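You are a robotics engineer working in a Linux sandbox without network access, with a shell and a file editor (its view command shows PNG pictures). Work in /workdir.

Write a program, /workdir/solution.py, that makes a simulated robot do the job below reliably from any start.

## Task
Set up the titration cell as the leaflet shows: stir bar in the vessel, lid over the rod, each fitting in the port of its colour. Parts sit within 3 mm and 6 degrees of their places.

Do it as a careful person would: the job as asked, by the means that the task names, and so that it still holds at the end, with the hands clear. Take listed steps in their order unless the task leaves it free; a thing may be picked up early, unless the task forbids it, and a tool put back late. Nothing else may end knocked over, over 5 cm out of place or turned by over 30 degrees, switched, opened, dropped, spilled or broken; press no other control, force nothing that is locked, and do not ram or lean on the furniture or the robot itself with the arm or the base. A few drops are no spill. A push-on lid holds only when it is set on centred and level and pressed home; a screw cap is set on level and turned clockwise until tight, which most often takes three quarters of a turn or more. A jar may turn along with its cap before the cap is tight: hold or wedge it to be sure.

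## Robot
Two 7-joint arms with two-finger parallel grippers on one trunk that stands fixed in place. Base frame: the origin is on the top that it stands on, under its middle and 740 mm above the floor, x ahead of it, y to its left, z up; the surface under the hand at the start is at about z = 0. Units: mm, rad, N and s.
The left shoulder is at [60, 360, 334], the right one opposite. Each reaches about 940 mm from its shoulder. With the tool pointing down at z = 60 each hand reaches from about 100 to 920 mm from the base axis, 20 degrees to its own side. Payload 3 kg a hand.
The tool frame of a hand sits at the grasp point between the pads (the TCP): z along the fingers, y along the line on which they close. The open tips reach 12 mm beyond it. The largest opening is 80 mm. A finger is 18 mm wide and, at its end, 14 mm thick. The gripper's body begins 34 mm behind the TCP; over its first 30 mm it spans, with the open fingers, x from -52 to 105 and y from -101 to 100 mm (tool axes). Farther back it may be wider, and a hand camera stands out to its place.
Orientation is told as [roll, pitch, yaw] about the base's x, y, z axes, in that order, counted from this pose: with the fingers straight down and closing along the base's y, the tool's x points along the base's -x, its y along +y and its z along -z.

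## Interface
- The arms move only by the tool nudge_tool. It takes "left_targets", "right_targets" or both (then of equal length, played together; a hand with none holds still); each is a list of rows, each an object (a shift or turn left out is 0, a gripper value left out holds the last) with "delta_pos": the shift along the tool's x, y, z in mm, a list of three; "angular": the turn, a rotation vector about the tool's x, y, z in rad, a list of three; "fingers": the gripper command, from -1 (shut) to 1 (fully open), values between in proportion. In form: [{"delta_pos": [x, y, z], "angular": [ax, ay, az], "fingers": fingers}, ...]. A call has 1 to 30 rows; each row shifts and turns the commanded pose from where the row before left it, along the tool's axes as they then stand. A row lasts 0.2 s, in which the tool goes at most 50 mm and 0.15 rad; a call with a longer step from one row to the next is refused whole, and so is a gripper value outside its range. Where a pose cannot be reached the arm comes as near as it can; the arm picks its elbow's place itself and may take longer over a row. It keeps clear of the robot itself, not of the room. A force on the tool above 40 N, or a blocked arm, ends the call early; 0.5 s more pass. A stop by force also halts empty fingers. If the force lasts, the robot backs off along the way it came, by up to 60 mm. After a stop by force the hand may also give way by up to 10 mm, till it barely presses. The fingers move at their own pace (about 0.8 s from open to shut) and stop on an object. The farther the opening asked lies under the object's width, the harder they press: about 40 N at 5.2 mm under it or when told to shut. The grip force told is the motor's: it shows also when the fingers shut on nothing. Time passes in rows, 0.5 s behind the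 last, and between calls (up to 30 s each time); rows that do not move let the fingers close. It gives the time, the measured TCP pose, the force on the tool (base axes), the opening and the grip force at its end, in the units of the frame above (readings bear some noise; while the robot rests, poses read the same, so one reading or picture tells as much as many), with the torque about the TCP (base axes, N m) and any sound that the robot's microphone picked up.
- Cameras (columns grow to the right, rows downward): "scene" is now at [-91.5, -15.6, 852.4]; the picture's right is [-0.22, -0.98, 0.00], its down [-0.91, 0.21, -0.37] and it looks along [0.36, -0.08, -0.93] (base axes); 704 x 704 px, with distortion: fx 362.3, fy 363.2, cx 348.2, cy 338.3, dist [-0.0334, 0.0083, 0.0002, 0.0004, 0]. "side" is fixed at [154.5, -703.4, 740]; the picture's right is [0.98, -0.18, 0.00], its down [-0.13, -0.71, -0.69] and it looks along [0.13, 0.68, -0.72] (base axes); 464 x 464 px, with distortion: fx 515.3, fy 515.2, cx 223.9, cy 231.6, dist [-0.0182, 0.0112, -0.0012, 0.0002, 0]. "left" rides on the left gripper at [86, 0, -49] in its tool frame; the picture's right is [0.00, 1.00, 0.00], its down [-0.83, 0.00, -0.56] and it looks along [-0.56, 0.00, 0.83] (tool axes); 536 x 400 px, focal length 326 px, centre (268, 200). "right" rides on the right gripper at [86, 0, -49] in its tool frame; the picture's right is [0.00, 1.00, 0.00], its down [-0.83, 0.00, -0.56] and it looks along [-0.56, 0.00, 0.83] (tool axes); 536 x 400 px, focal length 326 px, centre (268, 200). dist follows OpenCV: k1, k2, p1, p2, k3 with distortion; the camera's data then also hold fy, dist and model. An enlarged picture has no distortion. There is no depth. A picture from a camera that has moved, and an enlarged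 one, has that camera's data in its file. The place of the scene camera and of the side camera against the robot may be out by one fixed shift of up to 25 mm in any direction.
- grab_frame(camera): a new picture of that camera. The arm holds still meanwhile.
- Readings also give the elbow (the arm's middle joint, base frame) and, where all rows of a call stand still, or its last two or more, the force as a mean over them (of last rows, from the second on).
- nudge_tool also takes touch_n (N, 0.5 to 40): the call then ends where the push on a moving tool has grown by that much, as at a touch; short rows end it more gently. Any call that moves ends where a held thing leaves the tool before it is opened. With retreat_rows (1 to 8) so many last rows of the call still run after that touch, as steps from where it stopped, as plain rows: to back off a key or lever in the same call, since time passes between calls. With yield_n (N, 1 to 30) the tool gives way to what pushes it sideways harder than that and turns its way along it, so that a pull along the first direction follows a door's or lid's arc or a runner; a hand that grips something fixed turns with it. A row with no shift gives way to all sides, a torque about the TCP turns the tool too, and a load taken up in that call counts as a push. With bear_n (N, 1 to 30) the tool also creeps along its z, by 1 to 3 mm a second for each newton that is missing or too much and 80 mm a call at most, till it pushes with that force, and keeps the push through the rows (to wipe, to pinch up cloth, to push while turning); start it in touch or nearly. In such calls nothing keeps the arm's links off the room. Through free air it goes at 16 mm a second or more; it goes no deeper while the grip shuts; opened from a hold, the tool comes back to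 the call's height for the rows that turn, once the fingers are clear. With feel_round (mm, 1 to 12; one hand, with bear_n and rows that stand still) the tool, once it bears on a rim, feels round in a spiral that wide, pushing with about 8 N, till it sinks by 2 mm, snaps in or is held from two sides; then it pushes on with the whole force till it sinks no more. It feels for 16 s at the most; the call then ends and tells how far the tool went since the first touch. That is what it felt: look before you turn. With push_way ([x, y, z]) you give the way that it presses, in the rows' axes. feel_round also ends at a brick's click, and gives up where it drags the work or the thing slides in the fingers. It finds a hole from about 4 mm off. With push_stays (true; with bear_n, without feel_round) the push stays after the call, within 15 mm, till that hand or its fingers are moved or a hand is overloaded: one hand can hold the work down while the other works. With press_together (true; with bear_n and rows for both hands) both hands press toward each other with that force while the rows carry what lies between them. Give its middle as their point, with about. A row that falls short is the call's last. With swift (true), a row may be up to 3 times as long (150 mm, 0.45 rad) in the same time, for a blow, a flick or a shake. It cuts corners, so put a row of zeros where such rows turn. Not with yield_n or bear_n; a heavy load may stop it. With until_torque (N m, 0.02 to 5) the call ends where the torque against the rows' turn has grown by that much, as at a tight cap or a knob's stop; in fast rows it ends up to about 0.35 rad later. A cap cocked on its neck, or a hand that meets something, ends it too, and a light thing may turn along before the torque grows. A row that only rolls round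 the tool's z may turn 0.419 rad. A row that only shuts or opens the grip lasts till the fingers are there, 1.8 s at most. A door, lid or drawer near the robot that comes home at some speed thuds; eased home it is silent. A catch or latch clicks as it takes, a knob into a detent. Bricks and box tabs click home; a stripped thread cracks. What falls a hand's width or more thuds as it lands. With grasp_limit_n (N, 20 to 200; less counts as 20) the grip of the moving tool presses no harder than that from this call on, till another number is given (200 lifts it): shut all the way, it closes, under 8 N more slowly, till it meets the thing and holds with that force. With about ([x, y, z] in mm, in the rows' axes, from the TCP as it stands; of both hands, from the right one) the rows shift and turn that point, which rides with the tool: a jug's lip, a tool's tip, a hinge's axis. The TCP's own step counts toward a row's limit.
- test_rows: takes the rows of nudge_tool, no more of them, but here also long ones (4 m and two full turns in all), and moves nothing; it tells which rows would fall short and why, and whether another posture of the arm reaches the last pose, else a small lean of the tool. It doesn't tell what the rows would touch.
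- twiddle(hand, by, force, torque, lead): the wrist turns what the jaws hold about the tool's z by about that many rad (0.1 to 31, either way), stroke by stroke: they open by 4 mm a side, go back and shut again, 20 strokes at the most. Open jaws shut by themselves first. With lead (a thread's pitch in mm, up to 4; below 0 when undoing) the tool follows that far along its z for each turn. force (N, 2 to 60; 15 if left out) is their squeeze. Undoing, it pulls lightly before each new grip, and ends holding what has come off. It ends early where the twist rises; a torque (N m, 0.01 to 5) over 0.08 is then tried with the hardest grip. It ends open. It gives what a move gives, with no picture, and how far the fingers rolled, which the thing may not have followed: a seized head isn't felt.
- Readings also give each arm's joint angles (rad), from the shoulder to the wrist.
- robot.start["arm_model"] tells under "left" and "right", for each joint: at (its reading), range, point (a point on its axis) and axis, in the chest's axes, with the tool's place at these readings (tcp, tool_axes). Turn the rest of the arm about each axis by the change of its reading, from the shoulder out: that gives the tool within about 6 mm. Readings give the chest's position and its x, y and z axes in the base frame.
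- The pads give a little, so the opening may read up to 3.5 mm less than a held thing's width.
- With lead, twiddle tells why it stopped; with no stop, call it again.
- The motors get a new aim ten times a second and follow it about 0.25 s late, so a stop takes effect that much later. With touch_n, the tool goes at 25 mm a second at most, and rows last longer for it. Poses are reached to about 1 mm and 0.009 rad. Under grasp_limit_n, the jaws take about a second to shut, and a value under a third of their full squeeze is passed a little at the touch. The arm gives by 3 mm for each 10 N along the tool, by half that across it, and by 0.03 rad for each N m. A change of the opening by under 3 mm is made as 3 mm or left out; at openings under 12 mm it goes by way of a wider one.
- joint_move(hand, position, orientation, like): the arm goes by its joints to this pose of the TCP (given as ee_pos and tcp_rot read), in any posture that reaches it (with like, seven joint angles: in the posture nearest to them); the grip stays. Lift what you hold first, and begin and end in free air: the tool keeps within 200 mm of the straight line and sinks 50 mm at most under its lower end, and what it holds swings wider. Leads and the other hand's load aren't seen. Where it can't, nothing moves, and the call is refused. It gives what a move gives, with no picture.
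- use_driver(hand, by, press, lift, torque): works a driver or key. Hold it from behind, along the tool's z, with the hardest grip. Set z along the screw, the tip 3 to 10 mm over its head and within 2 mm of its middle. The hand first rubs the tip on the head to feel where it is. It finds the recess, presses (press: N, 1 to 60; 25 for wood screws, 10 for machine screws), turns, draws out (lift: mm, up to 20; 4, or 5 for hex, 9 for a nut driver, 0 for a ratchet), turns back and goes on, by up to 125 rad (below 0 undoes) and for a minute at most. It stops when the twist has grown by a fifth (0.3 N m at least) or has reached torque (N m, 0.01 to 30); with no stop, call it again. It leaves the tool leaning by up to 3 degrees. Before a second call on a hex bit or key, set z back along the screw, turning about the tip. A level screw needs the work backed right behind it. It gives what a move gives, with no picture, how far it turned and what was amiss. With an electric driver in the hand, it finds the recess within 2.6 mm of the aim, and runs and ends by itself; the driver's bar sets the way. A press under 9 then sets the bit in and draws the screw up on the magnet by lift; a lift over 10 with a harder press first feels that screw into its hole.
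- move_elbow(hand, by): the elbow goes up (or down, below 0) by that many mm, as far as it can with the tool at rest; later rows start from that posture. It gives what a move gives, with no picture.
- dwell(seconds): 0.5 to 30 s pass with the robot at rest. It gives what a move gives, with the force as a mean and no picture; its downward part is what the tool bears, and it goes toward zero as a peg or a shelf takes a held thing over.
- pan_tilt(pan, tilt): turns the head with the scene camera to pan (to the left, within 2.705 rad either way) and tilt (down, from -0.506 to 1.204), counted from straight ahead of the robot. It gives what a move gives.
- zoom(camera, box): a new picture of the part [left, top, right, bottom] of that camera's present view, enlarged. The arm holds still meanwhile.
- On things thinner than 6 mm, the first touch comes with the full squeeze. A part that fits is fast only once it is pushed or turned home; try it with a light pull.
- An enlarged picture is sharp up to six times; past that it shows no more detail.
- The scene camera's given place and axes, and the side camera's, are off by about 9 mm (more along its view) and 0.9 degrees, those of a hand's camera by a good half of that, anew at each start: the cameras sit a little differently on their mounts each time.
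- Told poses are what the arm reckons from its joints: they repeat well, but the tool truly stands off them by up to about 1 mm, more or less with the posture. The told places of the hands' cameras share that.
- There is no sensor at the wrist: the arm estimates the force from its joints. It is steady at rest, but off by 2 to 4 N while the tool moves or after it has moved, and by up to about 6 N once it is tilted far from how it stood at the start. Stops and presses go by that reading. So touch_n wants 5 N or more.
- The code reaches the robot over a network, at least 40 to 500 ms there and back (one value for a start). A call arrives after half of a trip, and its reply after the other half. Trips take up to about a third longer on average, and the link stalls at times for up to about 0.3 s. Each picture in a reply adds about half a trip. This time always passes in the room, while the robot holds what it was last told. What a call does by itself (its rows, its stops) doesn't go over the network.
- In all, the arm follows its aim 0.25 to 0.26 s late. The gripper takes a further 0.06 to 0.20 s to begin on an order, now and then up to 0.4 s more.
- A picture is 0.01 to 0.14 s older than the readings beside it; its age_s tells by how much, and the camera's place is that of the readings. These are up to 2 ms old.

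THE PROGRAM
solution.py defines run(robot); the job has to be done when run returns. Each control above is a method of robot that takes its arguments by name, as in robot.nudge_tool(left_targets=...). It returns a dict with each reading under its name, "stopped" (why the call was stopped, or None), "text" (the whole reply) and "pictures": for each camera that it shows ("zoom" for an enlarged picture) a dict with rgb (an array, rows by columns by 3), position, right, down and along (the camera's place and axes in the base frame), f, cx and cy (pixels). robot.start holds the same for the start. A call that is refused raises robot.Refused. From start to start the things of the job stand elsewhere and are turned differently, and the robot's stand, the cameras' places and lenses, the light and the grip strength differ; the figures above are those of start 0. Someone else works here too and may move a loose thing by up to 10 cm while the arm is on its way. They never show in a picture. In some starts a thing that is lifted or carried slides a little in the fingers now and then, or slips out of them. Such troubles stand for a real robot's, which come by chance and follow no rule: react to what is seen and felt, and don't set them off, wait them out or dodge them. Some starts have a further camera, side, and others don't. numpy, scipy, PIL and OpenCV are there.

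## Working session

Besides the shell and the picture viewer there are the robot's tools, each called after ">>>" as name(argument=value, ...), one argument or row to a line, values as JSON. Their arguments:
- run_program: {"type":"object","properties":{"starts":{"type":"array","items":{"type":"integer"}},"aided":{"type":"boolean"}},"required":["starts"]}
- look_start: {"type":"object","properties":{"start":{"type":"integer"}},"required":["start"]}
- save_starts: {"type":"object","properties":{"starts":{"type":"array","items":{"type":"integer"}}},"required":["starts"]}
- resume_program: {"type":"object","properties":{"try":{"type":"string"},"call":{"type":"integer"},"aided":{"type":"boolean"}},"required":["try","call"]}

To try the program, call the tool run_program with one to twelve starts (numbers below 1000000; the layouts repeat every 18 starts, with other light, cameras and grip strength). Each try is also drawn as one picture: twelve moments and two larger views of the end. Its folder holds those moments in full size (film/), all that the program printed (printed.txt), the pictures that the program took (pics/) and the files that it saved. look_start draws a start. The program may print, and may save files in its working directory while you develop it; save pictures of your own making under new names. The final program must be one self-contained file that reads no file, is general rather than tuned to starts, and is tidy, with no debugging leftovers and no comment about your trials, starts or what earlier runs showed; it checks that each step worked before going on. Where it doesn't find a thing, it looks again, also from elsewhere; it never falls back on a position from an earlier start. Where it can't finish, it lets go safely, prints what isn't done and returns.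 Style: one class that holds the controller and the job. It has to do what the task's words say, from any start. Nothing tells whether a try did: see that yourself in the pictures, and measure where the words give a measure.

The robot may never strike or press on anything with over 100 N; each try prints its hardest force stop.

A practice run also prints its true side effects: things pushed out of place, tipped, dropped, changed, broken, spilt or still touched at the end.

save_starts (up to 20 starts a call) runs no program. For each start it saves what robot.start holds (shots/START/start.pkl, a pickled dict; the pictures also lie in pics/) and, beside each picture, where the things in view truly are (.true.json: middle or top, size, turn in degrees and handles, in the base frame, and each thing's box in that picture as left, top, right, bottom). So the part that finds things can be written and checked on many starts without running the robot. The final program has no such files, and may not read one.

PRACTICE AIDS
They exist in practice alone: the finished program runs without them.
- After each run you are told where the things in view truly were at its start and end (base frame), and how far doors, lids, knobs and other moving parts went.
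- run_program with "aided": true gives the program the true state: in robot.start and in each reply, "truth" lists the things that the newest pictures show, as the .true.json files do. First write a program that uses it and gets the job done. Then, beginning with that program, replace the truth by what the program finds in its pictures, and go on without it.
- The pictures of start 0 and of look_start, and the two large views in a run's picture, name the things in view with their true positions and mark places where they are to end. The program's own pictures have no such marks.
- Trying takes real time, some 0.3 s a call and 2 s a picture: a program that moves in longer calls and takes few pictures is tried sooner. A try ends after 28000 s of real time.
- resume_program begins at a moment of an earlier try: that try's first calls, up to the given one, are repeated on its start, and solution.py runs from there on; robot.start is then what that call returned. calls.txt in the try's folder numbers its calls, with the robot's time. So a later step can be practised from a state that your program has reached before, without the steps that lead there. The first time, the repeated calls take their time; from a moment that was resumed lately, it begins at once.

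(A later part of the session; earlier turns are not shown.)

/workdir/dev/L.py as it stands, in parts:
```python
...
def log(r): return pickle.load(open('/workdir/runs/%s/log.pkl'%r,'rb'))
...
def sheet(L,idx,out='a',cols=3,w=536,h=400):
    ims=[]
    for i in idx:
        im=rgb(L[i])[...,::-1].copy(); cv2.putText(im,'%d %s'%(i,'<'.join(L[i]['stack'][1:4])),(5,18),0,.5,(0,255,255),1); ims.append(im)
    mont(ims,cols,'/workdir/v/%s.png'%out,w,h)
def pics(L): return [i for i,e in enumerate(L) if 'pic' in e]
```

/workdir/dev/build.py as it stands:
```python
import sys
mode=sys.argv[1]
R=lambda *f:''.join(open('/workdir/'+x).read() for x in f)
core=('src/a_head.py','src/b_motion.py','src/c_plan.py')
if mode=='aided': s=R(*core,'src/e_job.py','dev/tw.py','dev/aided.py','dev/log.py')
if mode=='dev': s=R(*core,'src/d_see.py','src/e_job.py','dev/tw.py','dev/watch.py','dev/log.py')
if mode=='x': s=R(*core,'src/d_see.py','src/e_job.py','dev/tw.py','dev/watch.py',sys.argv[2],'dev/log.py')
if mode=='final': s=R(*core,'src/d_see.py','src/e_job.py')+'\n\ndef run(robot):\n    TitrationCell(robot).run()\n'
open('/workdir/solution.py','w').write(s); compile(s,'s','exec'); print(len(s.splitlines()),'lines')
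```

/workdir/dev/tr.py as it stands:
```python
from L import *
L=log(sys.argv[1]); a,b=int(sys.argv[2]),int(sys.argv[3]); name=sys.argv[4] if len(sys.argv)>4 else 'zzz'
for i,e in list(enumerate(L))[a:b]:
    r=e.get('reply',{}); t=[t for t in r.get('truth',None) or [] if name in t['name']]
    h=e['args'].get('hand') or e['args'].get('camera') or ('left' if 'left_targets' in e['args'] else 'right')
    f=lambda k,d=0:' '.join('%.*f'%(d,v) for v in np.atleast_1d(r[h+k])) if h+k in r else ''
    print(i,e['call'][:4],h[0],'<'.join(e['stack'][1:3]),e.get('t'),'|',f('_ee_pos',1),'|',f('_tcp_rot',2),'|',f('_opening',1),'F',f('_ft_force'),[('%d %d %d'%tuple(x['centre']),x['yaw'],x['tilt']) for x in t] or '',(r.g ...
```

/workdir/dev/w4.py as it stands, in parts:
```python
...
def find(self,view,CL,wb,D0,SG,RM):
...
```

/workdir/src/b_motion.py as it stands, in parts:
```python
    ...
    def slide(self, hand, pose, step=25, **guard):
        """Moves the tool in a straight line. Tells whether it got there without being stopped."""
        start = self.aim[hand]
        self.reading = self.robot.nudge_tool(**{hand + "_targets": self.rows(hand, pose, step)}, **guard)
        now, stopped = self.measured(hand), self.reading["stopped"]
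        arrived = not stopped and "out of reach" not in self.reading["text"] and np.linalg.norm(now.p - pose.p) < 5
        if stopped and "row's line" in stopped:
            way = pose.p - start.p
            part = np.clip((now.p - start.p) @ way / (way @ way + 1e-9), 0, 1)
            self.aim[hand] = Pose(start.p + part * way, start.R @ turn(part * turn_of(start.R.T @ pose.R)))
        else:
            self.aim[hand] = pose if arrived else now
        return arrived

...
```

```bash
cd /workdir/dev; python3 tr.py 023_start91 50 82 "vessel"; python3 - <<'E'
from L import *
L=log('023_start91'); sheet(L,[i for i in pics(L) if 50<i<78],'a',cols=3)
E
```

```text
50 nudg r take<install 123.9 | 375.4 327.7 239.3 | 0.00 0.30 -0.52 | 80.1 F -2 0 0 [('202 300 43', 165.0, 0)]   
51 join r reach<come_above 126.1 | 402.6 283.1 364.6 | 0.04 -0.03 0.51 | 80.1 F -2 -1 -0 [('202 300 43', 165.0, 0)]   
52 join r reach<come_above 128.8 | 202.6 301.1 230.1 | 0.00 -0.00 2.61 | 80.1 F 2 -1 0 [('202 300 43', 165.0, 0)]   
53 grab r close_in<take 128.8 |  |  |  F  [('202 300 43', 165.0, 0)]   
54 nudg r close_in<take 130.5 | 201.1 299.7 129.7 | 0.00 -0.00 2.61 | 80.1 F -1 -2 -0 [('202 300 43', 165.0, 0)]   
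55 grab r close_in<take 130.5 |  |  |  F  [('202 300 43', 165.0, 0)]   
56 nudg r close_in<take 131.4 | 201.7 299.7 130.1 | 0.00 -0.00 2.60 | 80.1 F -1 -2 -1 [('202 300 43', 165.0, 0)]   
57 nudg r take<install 133.2 | 201.6 299.8 107.7 | 0.00 -0.00 2.60 | 80.1 F -0 -1 1 [('202 300 43', 165.0, 0)]   
58 nudg r withdraw<give_up 135.6 | 202.0 299.9 230.5 | 0.00 -0.00 2.60 | 80.1 F 0 -1 -1 [('202 300 43', 165.0, 0)]   
59 nudg r take<install 136.7 | 201.8 300.0 230.0 | 0.00 -0.00 2.60 | 80.1 F 0 -1 -1 [('202 300 43', 165.0, 0)]   
60 join r reach<come_above 138.3 | 201.2 299.8 230.2 | 0.00 0.00 3.13 | 80.1 F -1 -1 0 [('202 300 43', 165.0, 0)]   
61 grab r close_in<take 138.3 |  |  |  F  [('202 300 43', 165.0, 0)]   
62 nudg r close_in<take 140.0 | 200.6 300.0 129.6 | 0.01 0.00 3.13 | 80.1 F -1 -1 0 [('202 300 43', 165.0, 0)]   
63 grab r close_in<take 140.0 |  |  |  F  [('202 300 43', 165.0, 0)]   
64 nudg r close_in<take 140.9 | 201.1 299.8 129.8 | 0.00 0.00 3.13 | 80.1 F -1 -1 1 [('202 300 43', 165.0, 0)]   
65 nudg r take<install 142.6 | 201.3 300.5 107.7 | 0.00 0.00 3.13 | 80.1 F -1 0 2 [('202 300 43', 165.0, 0)]   
66 nudg r withdraw<give_up 145.0 | 201.3 299.2 229.9 | 0.00 0.00 3.13 | 80.1 F -2 -1 0 [('202 300 43', 165.0, 0)]   
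67 nudg r take<install 146.7 | 201.3 299.2 229.5 | 0.00 0.00 3.13 | 80.1 F -2 -1 0 [('202 300 43', 165.0, 0)]   
68 join r reach<come_above 147.9 | 203.3 299.8 231.6 | 0.00 -0.26 2.87 | 80.1 F -3 0 0 [('202 300 43', 165.0, 0)]   
69 grab r close_in<take 147.9 |  |  |  F  [('202 300 43', 165.0, 0)]   
70 nudg r close_in<take 149.7 | 203.2 299.0 131.5 | 0.00 -0.25 2.86 | 80.1 F -1 0 2 [('202 300 43', 165.0, 0)]   
71 grab r close_in<take 149.7 |  |  |  F  [('202 300 43', 165.0, 0)]   
72 nudg r close_in<take 150.7 | 203.6 298.9 131.4 | -0.00 -0.25 2.86 | 80.1 F -1 0 2 [('202 300 43', 165.0, 0)]   
73 nudg r take<install 153.6 | 202.8 299.7 72.6 | -0.00 -0.25 2.86 | 80.1 F -2 -1 2 [('202 300 43', 165.0, 0)]   
74 nudg r take<install 155.3 | 202.9 299.8 72.3 | -0.00 -0.25 2.86 | 71.8 F -2 -1 2 [('202 300 43', 165.0, 0)]   
75 nudg r withdraw<take 158.1 | 203.0 299.3 232.1 | -0.00 -0.25 2.86 | 71.8 F -1 1 -4 [('202 299 202', 165.0, 0)]   
76 grab r take<install 158.1 |  |  |  F  [('202 299 202', 165.0, 0)]   
77 join r reach<come_above 161.2 | 333.6 302.9 365.9 | -0.15 -0.10 1.47 | 71.8 F -2 -1 -2 [('338 299 337', 83.0, 12)]   
78 join r reach<come_above 163.8 | 388.5 319.0 216.1 | 0.00 -0.25 -0.01 | 71.8 F -1 -2 0 [('391 319 186', 1.0, 0)]   
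79 grab r close_in<put 163.8 |  |  |  F  [('391 319 186', 1.0, 0)]   
80 nudg r close_in<put 165.6 | 388.2 318.2 121.9 | 0.00 -0.25 -0.02 | 71.8 F -1 -2 0 [('390 318 93', 0.0, 0)]   
81 grab r close_in<put 165.6 |  |  |  F  [('391 318 93', 0.0, 0)]   
```

View /workdir/v/a.png

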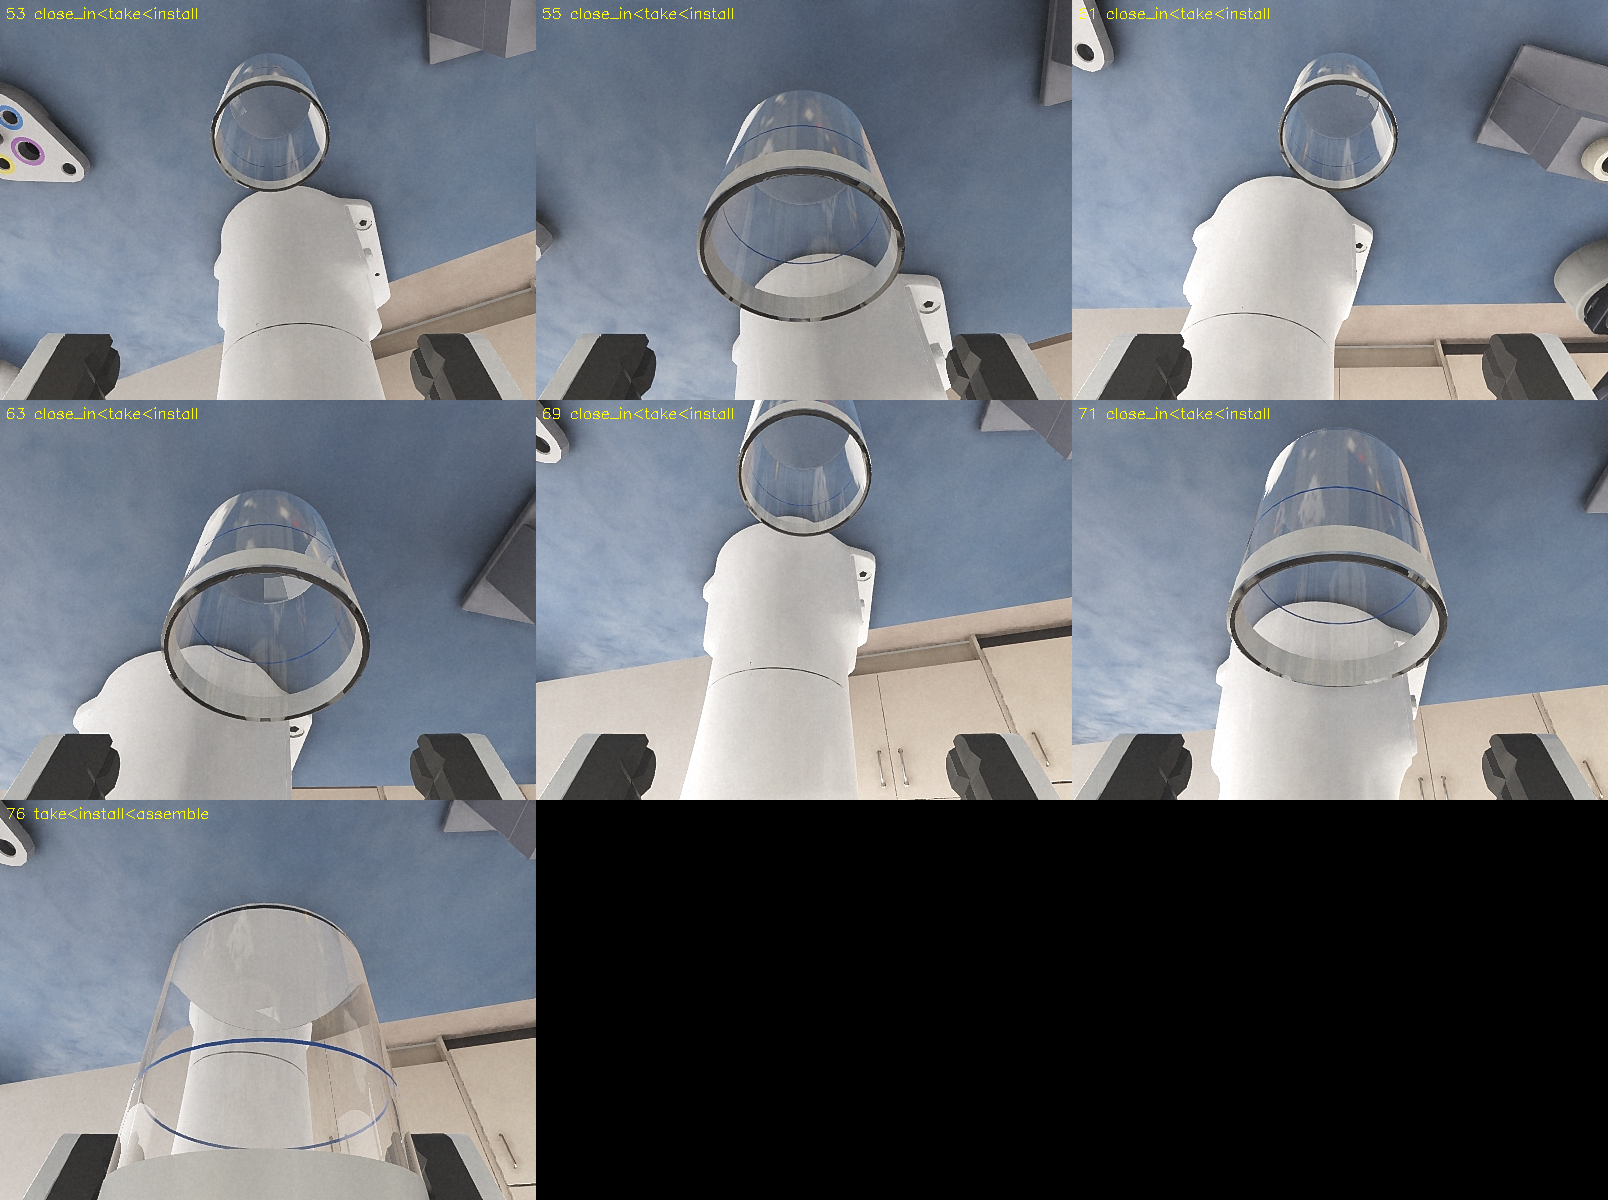

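```bash
cd /workdir; python3 dev/build.py dev; awk 'length>120{print FILENAME": "FNR": "$0}' src/*.py; cd dev; python3 - <<'E'
from L import *
L=log('023_start91'); t=L[57]['reply']['text']; print(t[t.find('out of reach')-100:][:500])
E
cat pall.sh
```

```text
1526 lines
src/d_see.py: 231:                          for slack in slacks), key=lambda match: match.support - 0.03 * apart(match.pose, self.at[name]))
 [0.522, 1.079, 1.077, 1.634, -1.047, 1.107, -0.698]
right_elbow: [281.1, -149.0, 449.0]
right hand out of reach, approached as far as the arm can: row 6 (row 6: the arm would meet the robot's body; short by 5.0 mm and 0.0 rad)
right joints allow a turn about the tool's z of: [0.349, -0.698]
chest position: [-0.2, 0.1, 334.0]
chest axes: [[1.0, 0.0, 0.0], [0.0, 1.0, 0.0], [0.0, 0.0, 1.0]]
head pan, tilt: [0.578, 1.096]
cd /workdir; (python3 dev/p1.py 'range(0,9)' > /tmp/p1a.txt 2>&1 &  python3 dev/p1.py 'range(9,18)' > /tmp/p1b.txt 2>&1; wait); cat /tmp/p1a.txt /tmp/p1b.txt | awk '/start/{printf "\n%s:",$2; next} /FAIL|Error|no free|RELAY|tilt 0.[3-9]|take ([7-9]|[0-9][0-9])|put ([7-9]|[0-9][0-9])/{gsub(/ +/," "); gsub(/legs . ./,""); printf "%s;",$0}'
```

>>> run_program(
  starts=[94,96,99,101,108,109,110,113,115,118,120,121],
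  aided=true,
)

```text
start 94: the program ran to its end; ended at 489 s after 291 calls; force stops 0; side effects: none; picture: runs/024_start94/film.png
truly, at the start (base frame, mm): cell stand middle [408.0, 224.0, 70.0], turned 58.0 degrees; titration vessel middle [166.0, 515.0, 43.0], turned 152.0 degrees; long stir bar middle [158.0, 675.0, 5.0], turned -1.0 degrees; cell lid middle [324.0, 493.0, 19.0], turned -138.0 degrees; electrode sleeve middle [236.0, 327.0, 98.0], turned -91.0 degrees; glass electrode middle [233.0, 167.0, 79.0], turned -91.0 degrees; dosing tip middle [234.0, 247.0, 81.0], turned -91.0 degrees; temperature probe middle [233.0, 207.0, 83.0], turned -91.0 degrees; drying tube middle [232.0, 127.0, 117.0], turned -91.0 degrees; port stopper middle [235.0, 287.0, 107.0], turned -91.0 degrees; leaflet middle [619.0, 394.0, 133.0], turned -91.0 degrees; fitting holder middle [234.0, 227.0, 49.0], turned -91.0 degrees; keeper disc middle [418.0, -125.0, 12.0], turned -90.0 degrees
truly, at the end (base frame, mm): cell stand middle [408.0, 224.0, 70.0], turned 58.0 degrees; titration vessel middle [419.0, 217.0, 67.0], turned 124.0 degrees; long stir bar middle [419.0, 217.0, 33.0], turned 59.0 degrees; cell lid middle [407.0, 225.0, 121.0], turned 58.0 degrees; electrode sleeve middle [398.0, 230.0, 121.0], turned -77.0 degrees; glass electrode middle [398.0, 230.0, 114.0], turned -77.0 degrees; dosing tip middle [400.0, 201.0, 105.0], turned -153.0 degrees; temperature probe middle [426.0, 241.0, 107.0], turned -108.0 degrees; drying tube middle [429.0, 193.0, 140.0], turned -151.0 degrees; port stopper middle [444.0, 218.0, 131.0], turned -48.0 degrees
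search vessel call 62
vessel: the vessel is not where it was
bar 1.2 2 true 0.7 0
The cell is set up.
t 488.8 calls 291 pics 86 cpu 128

start 96: the program ran to its end; ended at 558 s after 285 calls; force stops 0; side effects: none; picture: runs/024_start96/film.png
truly, at the start (base frame, mm): cell stand middle [315.0, 126.0, 70.0], turned -126.0 degrees; titration vessel middle [459.0, 354.0, 43.0], turned 89.0 degrees; long stir bar middle [162.0, 136.0, 5.0], turned 172.0 degrees; cell lid middle [265.0, 440.0, 19.0], turned -164.0 degrees; electrode sleeve middle [256.0, -7.0, 98.0], turned -88.0 degrees; glass electrode middle [261.0, -167.0, 79.0], turned -88.0 degrees; dosing tip middle [259.0, -87.0, 81.0], turned -88.0 degrees; temperature probe middle [260.0, -127.0, 83.0], turned -88.0 degrees; drying tube middle [263.0, -207.0, 117.0], turned -88.0 degrees; port stopper middle [257.0, -47.0, 107.0], turned -88.0 degrees; leaflet middle [582.0, -35.0, 133.0], turned -95.0 degrees; keeper disc middle [418.0, -425.0, 12.0], turned -90.0 degrees; leaflet middle [622.0, -590.0, 133.0], turned -90.0 degrees
truly, at the end (base frame, mm): cell stand middle [315.0, 126.0, 70.0], turned -126.0 degrees; titration vessel middle [305.0, 133.0, 67.0], turned 82.0 degrees; long stir bar middle [304.0, 133.0, 33.0], turned 54.0 degrees; cell lid middle [317.0, 124.0, 121.0], turned -126.0 degrees; electrode sleeve middle [325.0, 118.0, 121.0], turned -20.0 degrees; glass electrode middle [326.0, 118.0, 114.0], turned 157.0 degrees; dosing tip middle [325.0, 147.0, 105.0], turned -92.0 degrees; temperature probe middle [297.0, 110.0, 107.0], turned -96.0 degrees; drying tube middle [298.0, 157.0, 140.0], turned -156.0 degrees; port stopper middle [280.0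, 133.0, 131.0], turned -160.0 degrees
bar 0.6 1 true 0.4 0
lower lid 5 True call 141
The cell is set up.
t 557.6 calls 285 pics 76 cpu 82

start 99: the program ran to its end; ended at 597 s after 294 calls; force stops 0; side effects: none; picture: runs/024_start99/film.png
truly, at the start (base frame, mm): cell stand middle [395.0, 381.0, 70.0], turned 45.0 degrees; titration vessel middle [421.0, 671.0, 43.0], turned 171.0 degrees; long stir bar middle [242.0, 639.0, 5.0], turned -123.0 degrees; cell lid middle [187.0, 504.0, 19.0], turned 122.0 degrees; electrode sleeve middle [211.0, 237.0, 98.0], turned -118.0 degrees; glass electrode middle [137.0, 96.0, 79.0], turned -118.0 degrees; dosing tip middle [174.0, 167.0, 81.0], turned -118.0 degrees; temperature probe middle [156.0, 131.0, 83.0], turned -118.0 degrees; drying tube middle [119.0, 60.0, 117.0], turned -118.0 degrees; port stopper middle [193.0, 202.0, 107.0], turned -118.0 degrees; leaflet middle [622.0, 350.0, 133.0], turned -90.0 degrees; keeper disc middle [418.0, -125.0, 12.0], turned -90.0 degrees; leaflet middle [622.0, -290.0, 133.0], turned -90.0 degrees
truly, at the end (base frame, mm): cell stand middle [395.0, 381.0, 70.0], turned 45.0 degrees; titration vessel middle [404.0, 373.0, 67.0], turned -130.0 degrees; long stir bar middle [403.0, 373.0, 33.0], turned 46.0 degrees; cell lid middle [393.0, 384.0, 121.0], turned 46.0 degrees; electrode sleeve middle [387.0, 392.0, 121.0], turned -179.0 degrees; glass electrode middle [387.0, 392.0, 114.0], turned 94.0 degrees; dosing tip middle [382.0, 362.0, 105.0], turned -147.0 degrees; temperature probe middle [415.0, 397.0, 107.0], turned 60.0 degrees; drying tube middle [408.0, 350.0, 140.0], turned 1.0 degrees; port stopper middle [429.0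, 370.0, 131.0], turned 61.0 degrees
stir bar: the stir bar is not where it was
bar 1.4 2 true 2.0 1
The cell is set up.
t 596.3 calls 294 pics 78 cpu 91

start 101: the program ran to its end; ended at 431 s after 257 calls; force stops 0; side effects: none; picture: runs/024_start101/film.png
truly, at the start (base frame, mm): cell stand middle [247.0, 62.0, 70.0], turned -78.0 degrees; titration vessel middle [404.0, 79.0, 43.0], turned -171.0 degrees; long stir bar middle [430.0, 201.0, 5.0], turned -114.0 degrees; cell lid middle [388.0, 365.0, 19.0], turned 168.0 degrees; electrode sleeve middle [291.0, -74.0, 98.0], turned -60.0 degrees; glass electrode middle [372.0, -212.0, 79.0], turned -60.0 degrees; dosing tip middle [331.0, -143.0, 81.0], turned -60.0 degrees; temperature probe middle [352.0, -177.0, 83.0], turned -60.0 degrees; drying tube middle [392.0, -246.0, 117.0], turned -60.0 degrees; port stopper middle [311.0, -108.0, 107.0], turned -60.0 degrees; leaflet middle [606.0, 3.0, 133.0], turned -86.0 degrees; leaflet middle [622.0, -590.0, 133.0], turned -90.0 degrees; keeper disc middle [418.0, -425.0, 12.0], turned -90.0 degrees; fitting holder middle [342.0, -160.0, 49.0], turned -60.0 degrees; slotted carrier middle [273.0, -425.0, 18.0], turned -90.0 degrees
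truly, at the end (base frame, mm): cell stand middle [247.0, 62.0, 70.0], turned -78.0 degrees; titration vessel middle [235.0, 58.0, 67.0], turned -99.0 degrees; long stir bar middle [236.0, 58.0, 33.0], turned -76.0 degrees; cell lid middle [251.0, 60.0, 121.0], turned -76.0 degrees; electrode sleeve middle [261.0, 62.0, 121.0], turned 164.0 degrees; glass electrode middle [261.0, 62.0, 114.0], turned -30.0 degrees; dosing tip middle [238.0, 82.0, 105.0], turned -80.0 degrees; temperature probe middle [250.0, 36.0, 107.0], turned -2.0 degrees; drying tube middle [213.0, 66.0, 140.0], turned -106.0 degrees; port stopper middle [221.0, 38.0, 131.0], turned -156.0 degrees
bar 0.6 0 true 0.6 0
lower sleeve 3 True call 144
The cell is set up.
t 431.2 calls 257 pics 76 cpu 76

start 108: the program ran to its end; ended at 449 s after 274 calls; force stops 0; side effects: none; picture: runs/024_start108/film.png
truly, at the start (base frame, mm): cell stand middle [249.0, -35.0, 70.0], turned -105.0 degrees; titration vessel middle [397.0, 10.0, 43.0], turned 157.0 degrees; long stir bar middle [457.0, 176.0, 5.0], turned -99.0 degrees; cell lid middle [146.0, 184.0, 19.0], turned -161.0 degrees; electrode sleeve middle [214.0, -216.0, 98.0], turned -69.0 degrees; glass electrode middle [270.0, -366.0, 79.0], turned -69.0 degrees; dosing tip middle [242.0, -291.0, 81.0], turned -69.0 degrees; temperature probe middle [256.0, -328.0, 83.0], turned -69.0 degrees; drying tube middle [285.0, -403.0, 117.0], turned -69.0 degrees; port stopper middle [228.0, -253.0, 107.0], turned -69.0 degrees; leaflet middle [580.0, -74.0, 133.0], turned -87.0 degrees; keeper disc middle [418.0, -525.0, 12.0], turned -90.0 degrees; fitting holder middle [249.0, -310.0, 49.0], turned -69.0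 degrees; slotted carrier middle [273.0, -525.0, 18.0], turned -90.0 degrees; basket foot middle [278.0, -690.0, 74.0], turned -90.0 degrees
truly, at the end (base frame, mm): cell stand middle [249.0, -35.0, 70.0], turned -105.0 degrees; titration vessel middle [237.0, -31.0, 67.0], turned -157.0 degrees; long stir bar middle [236.0, -31.0, 33.0], turned -105.0 degrees; cell lid middle [251.0, -35.0, 121.0], turned -105.0 degrees; electrode sleeve middle [261.0, -37.0, 121.0], turned 30.0 degrees; glass electrode middle [261.0, -37.0, 114.0], turned -2.0 degrees; dosing tip middle [250.0, -10.0, 105.0], turned 28.0 degrees; temperature probe middle [237.0, -56.0, 107.0], turned 89.0 degrees; drying tube middle [221.0, -11.0, 140.0], turned -135.0 degrees; port stopper middle [213.0, -39.0, 131.0], turned 149.0 degrees
bar 1.4 2 true 1.2 0
The cell is set up.
t 448.6 calls 274 pics 76 cpu 79

start 109: the program ran to its end; ended at 557 s after 290 calls; force stops 0; side effects: none; picture: runs/024_start109/film.png
truly, at the start (base frame, mm): cell stand middle [402.0, 312.0, 70.0], turned -121.0 degrees; titration vessel middle [202.0, 300.0, 43.0], turned 165.0 degrees; long stir bar middle [508.0, 554.0, 5.0], turned 59.0 degrees; cell lid middle [281.0, 499.0, 19.0], turned 119.0 degrees; electrode sleeve middle [198.0, 148.0, 98.0], turned -104.0 degrees; glass electrode middle [159.0, -8.0, 79.0], turned -104.0 degrees; dosing tip middle [178.0, 70.0, 81.0], turned -104.0 degrees; temperature probe middle [168.0, 31.0, 83.0], turned -104.0 degrees; drying tube middle [149.0, -46.0, 117.0], turned -104.0 degrees; port stopper middle [188.0, 109.0, 107.0], turned -104.0 degrees; leaflet middle [613.0, 223.0, 133.0], turned -88.0 degrees
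truly, at the end (base frame, mm): cell stand middle [402.0, 312.0, 70.0], turned -121.0 degrees; titration vessel middle [392.0, 319.0, 67.0], turned -2.0 degrees; long stir bar middle [391.0, 320.0, 33.0], turned -122.0 degrees; cell lid middle [405.0, 311.0, 121.0], turned -123.0 degrees; electrode sleeve middle [413.0, 305.0, 121.0], turned 160.0 degrees; glass electrode middle [413.0, 305.0, 114.0], turned -18.0 degrees; dosing tip middle [412.0, 335.0, 105.0], turned -131.0 degrees; temperature probe middle [386.0, 296.0, 107.0], turned 133.0 degrees; drying tube middle [383.0, 343.0, 140.0], turned 13.0 degrees; port stopper middle [367.0, 318.0, 131.0], turned -162.0 degrees
vessel: the fingers cannot come down beside the vessel
bar 0.4 2 true 0.6 0
lower lid 3 True call 137
sleeve: the left arm was stopped on its way
lower sleeve 3 True call 167
The cell is set up.
t 556.9 calls 290 pics 78 cpu 81

start 110: the program ran to its end; ended at 646 s after 330 calls; force stops 0; side effects: none; picture: runs/024_start110/film.png
truly, at the start (base frame, mm): cell stand middle [336.0, 75.0, 70.0], turned -73.0 degrees; titration vessel middle [371.0, -78.0, 43.0], turned 58.0 degrees; long stir bar middle [394.0, 236.0, 5.0], turned 91.0 degrees; cell lid middle [172.0, 237.0, 19.0], turned 21.0 degrees; electrode sleeve middle [246.0, -73.0, 98.0], turned -110.0 degrees; glass electrode middle [191.0, -224.0, 79.0], turned -110.0 degrees; dosing tip middle [219.0, -149.0, 81.0], turned -110.0 degrees; temperature probe middle [205.0, -186.0, 83.0], turned -110.0 degrees; drying tube middle [178.0, -262.0, 117.0], turned -110.0 degrees; port stopper middle [232.0, -111.0, 107.0], turned -110.0 degrees; leaflet middle [599.0, -128.0, 133.0], turned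 -91.0 degrees; keeper disc middle [418.0, -525.0, 12.0], turned -90.0 degrees
truly, at the end (base frame, mm): cell stand middle [336.0, 75.0, 70.0], turned -73.0 degrees; titration vessel middle [324.0, 71.0, 67.0], turned 164.0 degrees; long stir bar middle [324.0, 71.0, 33.0], turned 107.0 degrees; cell lid middle [339.0, 75.0, 121.0], turned -72.0 degrees; electrode sleeve middle [349.0, 78.0, 121.0], turned -177.0 degrees; glass electrode middle [349.0, 78.0, 115.0], turned -40.0 degrees; dosing tip middle [324.0, 95.0, 105.0], turned -133.0 degrees; temperature probe middle [340.0, 50.0, 107.0], turned -13.0 degrees; drying tube middle [301.0, 78.0, 140.0], turned -86.0 degrees; port stopper middle [310.0, 50.0, 131.0], turned -112.0 degrees
bar 23.5 1 true 25.1 1
bar 11.9 -2 true 12.5 -2
bar 2.3 0 true 2.1 0
bar 0.6 1 true 0.7 0
The cell is set up.
t 645.2 calls 330 pics 88 cpu 87

start 113: the program ran to its end; ended at 497 s after 322 calls; force stops 0; side effects: none; picture: runs/024_start113/film.png
truly, at the start (base frame, mm): cell stand middle [409.0, -1.0, 70.0], turned 48.0 degrees; titration vessel middle [381.0, 205.0, 43.0], turned 90.0 degrees; long stir bar middle [306.0, 193.0, 5.0], turned 22.0 degrees; cell lid middle [182.0, 179.0, 19.0], turned -117.0 degrees; electrode sleeve middle [172.0, -52.0, 98.0], turned -98.0 degrees; glass electrode middle [151.0, -210.0, 79.0], turned -98.0 degrees; dosing tip middle [161.0, -131.0, 81.0], turned -98.0 degrees; temperature probe middle [156.0, -171.0, 83.0], turned -98.0 degrees; drying tube middle [145.0, -250.0, 117.0], turned -98.0 degrees; port stopper middle [167.0, -91.0, 107.0], turned -98.0 degrees; leaflet middle [622.0, -50.0, 133.0], turned -90.0 degrees; keeper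 disc middle [418.0, -525.0, 12.0], turned -90.0 degrees; fitting holder middle [159.0, -151.0, 49.0], turned -98.0 degrees; slotted carrier middle [273.0, -525.0, 18.0], turned -90.0 degrees
truly, at the end (base frame, mm): cell stand middle [408.0, 54.0, 70.0], turned 46.0 degrees; titration vessel middle [417.0, 45.0, 67.0], turned -178.0 degrees; long stir bar middle [417.0, 45.0, 33.0], turned 47.0 degrees; cell lid middle [406.0, 55.0, 121.0], turned 46.0 degrees; electrode sleeve middle [400.0, 62.0, 121.0], turned -56.0 degrees; glass electrode middle [400.0, 62.0, 114.0], turned -89.0 degrees; dosing tip middle [395.0, 33.0, 105.0], turned -91.0 degrees; temperature probe middle [428.0, 67.0, 107.0], turned -75.0 degrees; drying tube middle [421.0, 20.0, 140.0], turned -149.0 degrees; port stopper middle [442.0, 42.0, 131.0], turned 145.0 degrees
search stand call 38
calib stand False [0. 0.]
calib holder True [ 0.22 -0.2 ]
vessel: the place for the vessel is not where it was
bar 3.7 1 true 3.8 0
bar 0.6 1 true 0.3 0
The cell is set up.
t 497.4 calls 322 pics 90 cpu 88

start 115: the program ran to its end; ended at 542 s after 292 calls; force stops 0; side effects: none; picture: runs/024_start115/film.png
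truly, at the start (base frame, mm): cell stand middle [308.0, 72.0, 70.0], turned -6.0 degrees; titration vessel middle [29.0, 112.0, 43.0], turned -49.0 degrees; long stir bar middle [463.0, 237.0, 5.0], turned -81.0 degrees; cell lid middle [310.0, 272.0, 19.0], turned 44.0 degrees; electrode sleeve middle [302.0, -100.0, 98.0], turned -67.0 degrees; glass electrode middle [364.0, -247.0, 79.0], turned -67.0 degrees; dosing tip middle [333.0, -174.0, 81.0], turned -67.0 degrees; temperature probe middle [348.0, -211.0, 83.0], turned -67.0 degrees; drying tube middle [379.0, -284.0, 117.0], turned -67.0 degrees; port stopper middle [317.0, -137.0, 107.0], turned -67.0 degrees; fitting holder middle [340.0, -192.0, 49.0], turned -67.0 degrees; leaflet middle [565.0, -38.0, 133.0], turned -92.0 degrees; keeper disc middle [368.0, -475.0, 12.0], turned -90.0 degrees; leaflet middle [572.0, -640.0, 133.0], turned -90.0 degrees
truly, at the end (base frame, mm): cell stand middle [308.0, 72.0, 70.0], turned -6.0 degrees; titration vessel middle [307.0, 59.0, 67.0], turned 155.0 degrees; long stir bar middle [307.0, 58.0, 33.0], turned 174.0 degrees; cell lid middle [308.0, 73.0, 121.0], turned -6.0 degrees; electrode sleeve middle [309.0, 83.0, 121.0], turned 69.0 degrees; glass electrode middle [310.0, 83.0, 114.0], turned 163.0 degrees; dosing tip middle [284.0, 68.0, 105.0], turned -56.0 degrees; temperature probe middle [331.0, 64.0, 107.0], turned -126.0 degrees; drying tube middle [290.0, 40.0, 140.0], turned 144.0 degrees; port stopper middle [320.0, 36.0, 131.0], turned -66.0 degrees
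bar 1.6 -0 true 1.6 0
electrode: the electrode slipped out of the fingers
misfit electrode 0.83 call 291
The cell is set up.
t 541.4 calls 292 pics 78 cpu 86

start 118: the program ran to its end; ended at 514 s after 319 calls; force stops 0; side effects: none; picture: runs/024_start118/film.png
truly, at the start (base frame, mm): cell stand middle [224.0, 149.0, 70.0], turned 151.0 degrees; titration vessel middle [441.0, 148.0, 43.0], turned 111.0 degrees; long stir bar middle [371.0, 423.0, 5.0], turned 172.0 degrees; cell lid middle [205.0, 343.0, 19.0], turned -46.0 degrees; electrode sleeve middle [131.0, -46.0, 98.0], turned -57.0 degrees; glass electrode middle [218.0, -181.0, 79.0], turned -57.0 degrees; dosing tip middle [175.0, -113.0, 81.0], turned -57.0 degrees; temperature probe middle [196.0, -147.0, 83.0], turned -57.0 degrees; drying tube middle [240.0, -214.0, 117.0], turned -57.0 degrees; port stopper middle [153.0, -80.0, 107.0], turned -57.0 degrees; leaflet middle [620.0, 94.0, 133.0], turned -90.0 degrees
truly, at the end (base frame, mm): cell stand middle [224.0, 149.0, 70.0], turned 151.0 degrees; titration vessel middle [231.0, 160.0, 67.0], turned -38.0 degrees; long stir bar middle [232.0, 160.0, 33.0], turned 151.0 degrees; cell lid middle [223.0, 146.0, 121.0], turned 150.0 degrees; electrode sleeve middle [219.0, 137.0, 121.0], turned -151.0 degrees; glass electrode middle [219.0, 137.0, 114.0], turned -164.0 degrees; dosing tip middle [248.0, 141.0, 105.0], turned -7.0 degrees; temperature probe middle [206.0, 164.0, 107.0], turned 46.0 degrees; drying tube middle [254.0, 170.0, 140.0], turned -90.0 degrees; port stopper middle [228.0, 184.0, 131.0], turned -90.0 degrees
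calib stand False [0. 0.]
calib holder True [-0.32  0.15]
bar 1.6 0 true 0.9 0
lid: the fingers cannot come down beside the lid
The cell is set up.
t 513.6 calls 319 pics 90 cpu 99

start 120: the program ran to its end; ended at 780 s after 458 calls; force stops 0; side effects: none; picture: runs/024_start120/film.png
truly, at the start (base frame, mm): cell stand middle [409.0, -4.0, 70.0], turned -137.0 degrees; titration vessel middle [257.0, 170.0, 43.0], turned -135.0 degrees; long stir bar middle [461.0, 277.0, 5.0], turned -33.0 degrees; cell lid middle [415.0, 381.0, 19.0], turned -114.0 degrees; electrode sleeve middle [141.0, 35.0, 98.0], turned -84.0 degrees; glass electrode middle [158.0, -124.0, 79.0], turned -84.0 degrees; dosing tip middle [149.0, -44.0, 81.0], turned -84.0 degrees; temperature probe middle [154.0, -84.0, 83.0], turned -84.0 degrees; drying tube middle [162.0, -163.0, 117.0], turned -84.0 degrees; port stopper middle [145.0, -4.0, 107.0], turned -84.0 degrees; leaflet middle [615.0, 149.0, 133.0], turned -90.0 degrees; leaflet middle [622.0, -490.0, 133.0], turned -90.0 degrees; keeper disc middle [418.0, -325.0, 12.0], turned -90.0 degrees; slotted carrier middle [273.0, -325.0, 18.0], turned -90.0 degrees
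truly, at the end (base frame, mm): cell stand middle [409.0, -4.0, 70.0], turned -137.0 degrees; titration vessel middle [402.0, 5.0, 67.0], turned -137.0 degrees; long stir bar middle [401.0, 5.0, 33.0], turned -136.0 degrees; cell lid middle [411.0, -6.0, 121.0], turned -138.0 degrees; electrode sleeve middle [418.0, -13.0, 121.0], turned -17.0 degrees; glass electrode middle [418.0, -13.0, 114.0], turned -34.0 degrees; dosing tip middle [424.0, 15.0, 105.0], turned -77.0 degrees; temperature probe middle [389.0, -17.0, 107.0], turned -61.0 degrees; drying tube middle [399.0, 30.0, 140.0], turned -153.0 degrees; port stopper middle [376.0, 10.0, 131.0], turned 137.0 degrees
bar 21.9 5 true 22.5 8
bar 12.2 8 true 12.1 7
bar 4.0 8 true 4.4 7
bar 1.2 8 true 1.3 7
bar 0.9 5 true 0.5 4
bar 0.9 4 true 1.3 2
bar 0.9 4 true 1.5 2
bar 0.6 4 true 0.5 2
bar 0.4 4 true 0.5 2
bar 0.0 4 true 0.5 2
bar 0.4 2 true 0.5 1
The cell is set up.
t 780.4 calls 458 pics 108 cpu 104

start 121: the program ran to its end; ended at 456 s after 263 calls; force stops 0; side effects: none; picture: runs/024_start121/film.png
truly, at the start (base frame, mm): cell stand middle [416.0, -11.0, 70.0], turned 0.0 degrees; titration vessel middle [246.0, 65.0, 43.0], turned 122.0 degrees; long stir bar middle [344.0, 93.0, 5.0], turned -120.0 degrees; cell lid middle [388.0, 357.0, 19.0], turned -48.0 degrees; electrode sleeve middle [218.0, -100.0, 98.0], turned -97.0 degrees; glass electrode middle [200.0, -259.0, 79.0], turned -97.0 degrees; dosing tip middle [209.0, -179.0, 81.0], turned -97.0 degrees; temperature probe middle [204.0, -219.0, 83.0], turned -97.0 degrees; drying tube middle [195.0, -298.0, 117.0], turned -97.0 degrees; port stopper middle [214.0, -139.0, 107.0], turned -97.0 degrees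; leaflet middle [603.0, 83.0, 133.0], turned -89.0 degrees; keeper disc middle [418.0, -475.0, 12.0], turned -90.0 degrees; slotted carrier middle [273.0, -475.0, 18.0], turned -90.0 degrees; leaflet middle [622.0, -640.0, 133.0], turned -90.0 degrees; fitting holder middle [207.0, -199.0, 49.0], turned -97.0 degrees; basket foot middle [278.0, -640.0, 74.0], turned -90.0 degrees
truly, at the end (base frame, mm): cell stand middle [416.0, -11.0, 70.0], turned 0.0 degrees; titration vessel middle [417.0, -24.0, 67.0], turned -104.0 degrees; long stir bar middle [417.0, -25.0, 33.0], turned 1.0 degrees; cell lid middle [417.0, -9.0, 121.0], turned 1.0 degrees; electrode sleeve middle [418.0, 1.0, 121.0], turned -102.0 degrees; glass electrode middle [418.0, 1.0, 114.0], turned 61.0 degrees; dosing tip middle [394.0, -17.0, 105.0], turned -99.0 degrees; temperature probe middle [442.0, -16.0, 107.0], turned -103.0 degrees; drying tube middle [404.0, -44.0, 140.0], turned 2.0 degrees; port stopper middle [433.0, -44.0, 131.0], turned -38.0 degrees
bar 0.6 -0 true 1.1 0
The cell is set up.
t 456.0 calls 263 pics 76 cpu 79
```

```bash
cd /workdir; ls runs/024_start101 | head -20; cat runs/024_start101/printed.txt | head; cd dev; python3 - <<'E'
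from L import *
L=log('024_start101')
for e in L[::-1]:
    T=e.get('reply',{}).get('truth')
    if T: 
        for t in T[:4]: print(t)
        break
E
python3 tr.py 024_start101 118 152 "cell lid"
```

```text
calls.txt
film
film.png
log.pkl
pics
printed.txt
solution.py
bar 0.6 0 true 0.6 0
lower sleeve 3 True call 144
The cell is set up.
t 431.2 calls 257 pics 76 cpu 76
{'name': 'cell stand', 'centre': [247.0, 62.0, 70.0], 'size': [120.0, 135.0, 139.0], 'yaw': -78.0, 'tilt': 0, 'foot_top_z': [0.0, 139.0]}
{'name': 'titration vessel', 'centre': [235.0, 58.0, 67.0], 'size': [72.0, 72.0, 85.0], 'yaw': -99.0, 'tilt': 0, 'foot_top_z': [24.0, 109.0]}
{'name': 'long stir bar', 'centre': [236.0, 58.0, 33.0], 'size': [30.0, 10.0, 10.0], 'yaw': -76.0, 'tilt': 0, 'foot_top_z': [28.0, 38.0]}
{'name': 'cell lid', 'centre': [251.0, 60.0, 121.0], 'size': [82.0, 112.0, 37.0], 'yaw': -76.0, 'tilt': 0, 'foot_top_z': [102.0, 139.0]}
118 grab l close_in<put 222.2 |  |  |  F  [('251 62 165', -79.0, 0)]   
119 nudg l close_in<put 223.6 | 234.9 59.2 178.9 | 0.00 0.00 1.77 | 12.1 F 2 0 1 [('250 62 165', -79.0, 0)]   
120 nudg l lower<lower 226.9 | 235.1 59.3 134.8 | 0.00 0.00 1.77 | 12.1 F 1 -1 4 [('250 62 121', -78.0, 0)] stopped in row 13 (left hand): the force on the tool changed by as muc  
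121 nudg l put<install 228.0 | 235.1 59.4 134.7 | 0.00 0.00 1.77 | 21.1 F 2 -1 3 [('250 62 121', -78.0, 0)]   
122 nudg l put<install 229.9 | 234.9 59.4 194.7 | 0.00 0.00 1.77 | 21.1 F 0 0 -2 [('250 62 121', -78.0, 0)]   
123 grab l put<install 229.9 |  |  |  F  [('250 62 121', -78.0, 0)]   
124 nudg l put<install 231.2 | 234.9 59.3 194.7 | 0.00 0.00 1.77 | 0.0 F 0 0 -2 [('250 62 121', -78.0, 0)]   
125 nudg l withdraw<put 232.3 | 234.6 59.9 215.5 | 0.00 0.00 1.77 | 0.0 F 0 -1 -3 [('250 62 121', -78.0, 0)]   
126 nudg l take<install 234.7 | 234.6 59.8 215.2 | 0.00 0.00 1.77 | 32.9 F 0 -1 -3 [('250 62 121', -78.0, 0)]   
127 join l reach<come_above 236.6 | 292.6 -75.2 231.3 | 0.00 -0.00 2.62 | 32.9 F -1 2 0 [('250 62 121', -78.0, 0)]   
128 grab l close_in<take 236.6 |  |  |  F  [('250 62 121', -78.0, 0)]   
129 nudg l close_in<take 238.2 | 291.2 -73.9 171.1 | 0.00 -0.00 2.63 | 32.9 F 0 -1 -0 [('250 62 121', -78.0, 0)]   
130 grab l close_in<take 238.2 |  |  |  F  [('250 62 121', -78.0, 0)]   
131 nudg l close_in<take 239.5 | 291.0 -73.8 171.4 | 0.00 -0.00 2.63 | 32.9 F 0 -0 -0 [('250 62 121', -78.0, 0)]   
132 nudg l take<install 242.6 | 290.6 -74.2 111.8 | 0.00 -0.00 2.63 | 32.9 F 2 -1 -0 [('250 62 121', -78.0, 0)]   
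133 nudg l take<install 243.6 | 290.5 -74.1 111.7 | 0.00 -0.00 2.63 | 21.1 F 2 -0 0 [('250 62 121', -78.0, 0)]   
134 nudg l withdraw<take 245.9 | 290.8 -73.4 231.2 | 0.00 -0.00 2.63 | 21.1 F 1 -0 -2 [('250 62 121', -78.0, 0)]   
135 grab l take<install 245.9 |  |  |  F  [('250 62 121', -78.0, 0)]   
136 join l reach<come_above 252.3 | 259.1 64.5 214.4 | 0.00 0.00 0.21 | 21.1 F 2 -3 -0 [('250 62 121', -78.0, 0)]   
137 grab l close_in<put 252.3 |  |  |  F  [('250 62 121', -78.0, 0)]   
138 nudg l close_in<put 254.7 | 259.6 63.7 158.4 | -0.00 0.00 0.21 | 21.1 F 0 0 2 [('250 62 121', -78.0, 0)]   
139 grab l close_in<put 254.7 |  |  |  F  [('250 62 121', -78.0, 0)]   
140 nudg l close_in<put 256.6 | 260.5 64.0 158.3 | 0.00 0.00 0.21 | 21.1 F -1 -0 1 [('250 62 121', -78.0, 0)]   
141 nudg l lower<lower 258.4 | 260.5 63.4 144.9 | 0.00 0.00 0.21 | 21.1 F 0 -1 3 [('251 62 121', -78.0, 0)] stopped in row 5 (left hand): the force on the tool changed by as much  
142 nudg l lower<put 261.1 | 260.1 63.8 134.6 | 0.00 0.00 0.21 | 21.1 F -0 -1 1 [('251 62 121', -78.0, 0)] stopped in row 3 (left hand): it sank and bears again, or is held from  
143 nudg l lower<lower 262.3 | 260.2 63.5 134.6 | 0.00 0.00 0.21 | 21.1 F -1 -1 0 [('251 62 121', -78.0, 0)] stopped in row 2 (left hand): the force on the tool changed by as much  
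144 nudg l put<install 263.4 | 260.2 63.6 134.5 | 0.00 0.00 0.21 | 30.1 F -1 -1 -0 [('251 62 121', -78.0, 0)]   
145 nudg l put<install 265.2 | 260.3 63.2 194.3 | 0.00 0.00 0.21 | 30.1 F -0 -3 -1 [('251 62 121', -78.0, 0)]   
146 grab l put<install 265.2 |  |  |  F  [('251 62 121', -78.0, 0)]   
147 nudg l put<install 266.6 | 260.8 63.4 194.5 | 0.00 0.00 0.21 | 0.0 F -0 -3 -1 [('251 62 121', -78.0, 0)]   
148 nudg l withdraw<put 267.7 | 260.6 63.3 214.5 | 0.00 0.00 0.21 | 0.0 F -0 0 -1 [('251 62 121', -78.0, 0)]   
149 nudg l take<install 270.9 | 260.6 63.3 214.3 | 0.00 0.00 0.21 | 26.0 F -0 0 -1 [('251 62 121', -78.0, 0)]   
150 join l reach<come_above 272.9 | 311.0 -107.8 223.0 | 0.00 0.01 -0.77 | 26.0 F 0 0 1 [('251 62 121', -78.0, 0)]   
151 grab l close_in<take 272.9 |  |  |  F  [('251 62 121', -78.0, 0)]   
```

```bash
cd /workdir/dev; python3 tr.py 024_start109 140 170 "sleeve" | cut -c1-220
```

```text
140 nudg l put<install 292.8 | 391.3 318.7 195.9 | 0.01 0.23 1.81 | 0.0 F 1 -1 -1 [('198 148 98', -104.0, 0)]   
141 nudg l withdraw<put 294.1 | 391.4 317.4 216.8 | 0.01 0.22 1.81 | 0.0 F -1 0 -3 [('198 148 98', -104.0, 0)]   
142 nudg r take<install 297.0 | 338.1 -360.0 742.9 | 0.00 0.20 -0.00 | 33.0 F 0 1 1 [('198 148 98', -104.0, 0)]   
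143 join l reach<come_above None |  |  |  F    it found no way there; nothing moved 
144 nudg l <genexpr><travel 299.3 | 443.2 286.8 304.2 | -0.01 0.24 1.42 | 0.0 F -1 -0 1 [('198 148 98', -104.0, 0)]   
145 nudg r take<install 300.9 | 338.2 -359.9 743.0 | 0.00 0.20 -0.00 | 33.0 F -0 1 1 [('198 148 98', -104.0, 0)]   
146 join l reach<come_above 304.2 | 338.4 359.9 743.1 | 0.00 0.21 0.00 | 0.0 F 1 2 -0 [('198 148 98', -104.0, 0)]   
147 join r reach<come_above 307.3 | 454.6 -55.7 507.0 | 0.10 0.03 2.10 | 33.0 F -1 2 0 [('198 148 98', -104.0, 0)]   
148 join r reach<come_above 310.3 | 196.3 146.6 231.4 | -0.00 0.00 -2.08 | 33.0 F 0 1 1 [('198 148 98', -104.0, 0)]   
149 grab r close_in<take 310.3 |  |  |  F  [('198 148 98', -104.0, 0)]   
150 nudg r close_in<take 312.4 | 197.8 147.5 171.5 | 0.00 -0.00 -2.06 | 33.0 F -1 2 2 [('198 148 98', -104.0, 0)]   
151 grab r close_in<take 312.4 |  |  |  F  [('198 148 98', -104.0, 0)]   
152 nudg r close_in<take 314.1 | 196.9 148.1 171.4 | 0.00 -0.00 -2.06 | 33.0 F -0 2 1 [('198 148 98', -104.0, 0)]   
153 nudg r take<install 317.4 | 197.3 148.1 111.4 | 0.00 -0.00 -2.07 | 33.0 F 0 2 1 [('198 148 98', -104.0, 0)]   
154 nudg r take<install 319.0 | 197.4 147.9 111.3 | 0.00 -0.00 -2.06 | 20.8 F 0 3 1 [('197 148 98', -104.0, 0)]   
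155 nudg r withdraw<take 321.4 | 197.1 147.8 231.6 | 0.00 -0.00 -2.06 | 20.8 F 0 1 -1 [('197 147 219', -104.0, 0)]   
156 grab r take<install 321.4 |  |  |  F  [('197 147 218', -104.0, 0)]   
157 join l reach<come_above 323.4 | 338.6 359.8 743.0 | 0.00 0.21 0.00 | 0.0 F 1 2 -0 [('197 147 218', -104.0, 0)]   
158 join r reach<come_above 325.6 | 366.0 208.4 230.7 | 0.16 0.12 -2.81 | 20.8 F 0 0 -0 [('368 207 217', -147.0, 12)]   
159 join r reach<come_above 327.8 | 412.9 304.5 214.6 | 0.00 -0.00 2.61 | 20.8 F -0 -1 2 [('413 305 201', 164.0, 0)]   
160 grab r close_in<put 327.8 |  |  |  F  [('412 305 201', 164.0, 0)]   
161 nudg r close_in<put 330.1 | 413.3 306.0 158.1 | 0.00 -0.00 2.61 | 20.8 F -0 1 1 [('413 306 145', 164.0, 0)]   
162 grab r close_in<put 330.1 |  |  |  F  [('413 306 145', 164.0, 0)]   
163 nudg r close_in<put 332.0 | 413.3 305.9 158.4 | 0.00 -0.00 2.61 | 20.8 F -1 1 1 [('413 306 145', 164.0, 0)]   
164 nudg r lower<lower 334.2 | 413.2 306.5 144.4 | 0.00 -0.00 2.61 | 20.8 F -0 2 -1 [('413 307 131', 164.0, 0)] stopped in row 7 (right hand): the force on the tool changed by as muc  
165 nudg r lower<put 341.4 | 413.1 303.1 134.8 | -0.01 -0.01 2.61 | 20.8 F 0 2 1 [('413 303 121', 164.0, 1)] stopped in row 3 (right hand): it sank and bears again, or is held fro  
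166 nudg r lower<lower 342.9 | 413.4 303.4 134.6 | -0.01 -0.01 2.61 | 20.8 F 0 2 1 [('413 304 121', 164.0, 1)] stopped in row 3 (right hand): the force on the tool changed by as muc  
167 nudg r put<install 344.2 | 414.1 302.4 134.3 | -0.01 -0.01 2.61 | 29.8 F 1 1 0 [('413 304 121', 164.0, 0)]   
168 nudg r put<install 346.3 | 413.1 301.4 194.0 | -0.01 -0.01 2.61 | 29.8 F -1 2 2 [('413 304 121', 164.0, 0)]   
169 grab r put<install 346.3 |  |  |  F  [('413 304 121', 164.0, 0)]   
```

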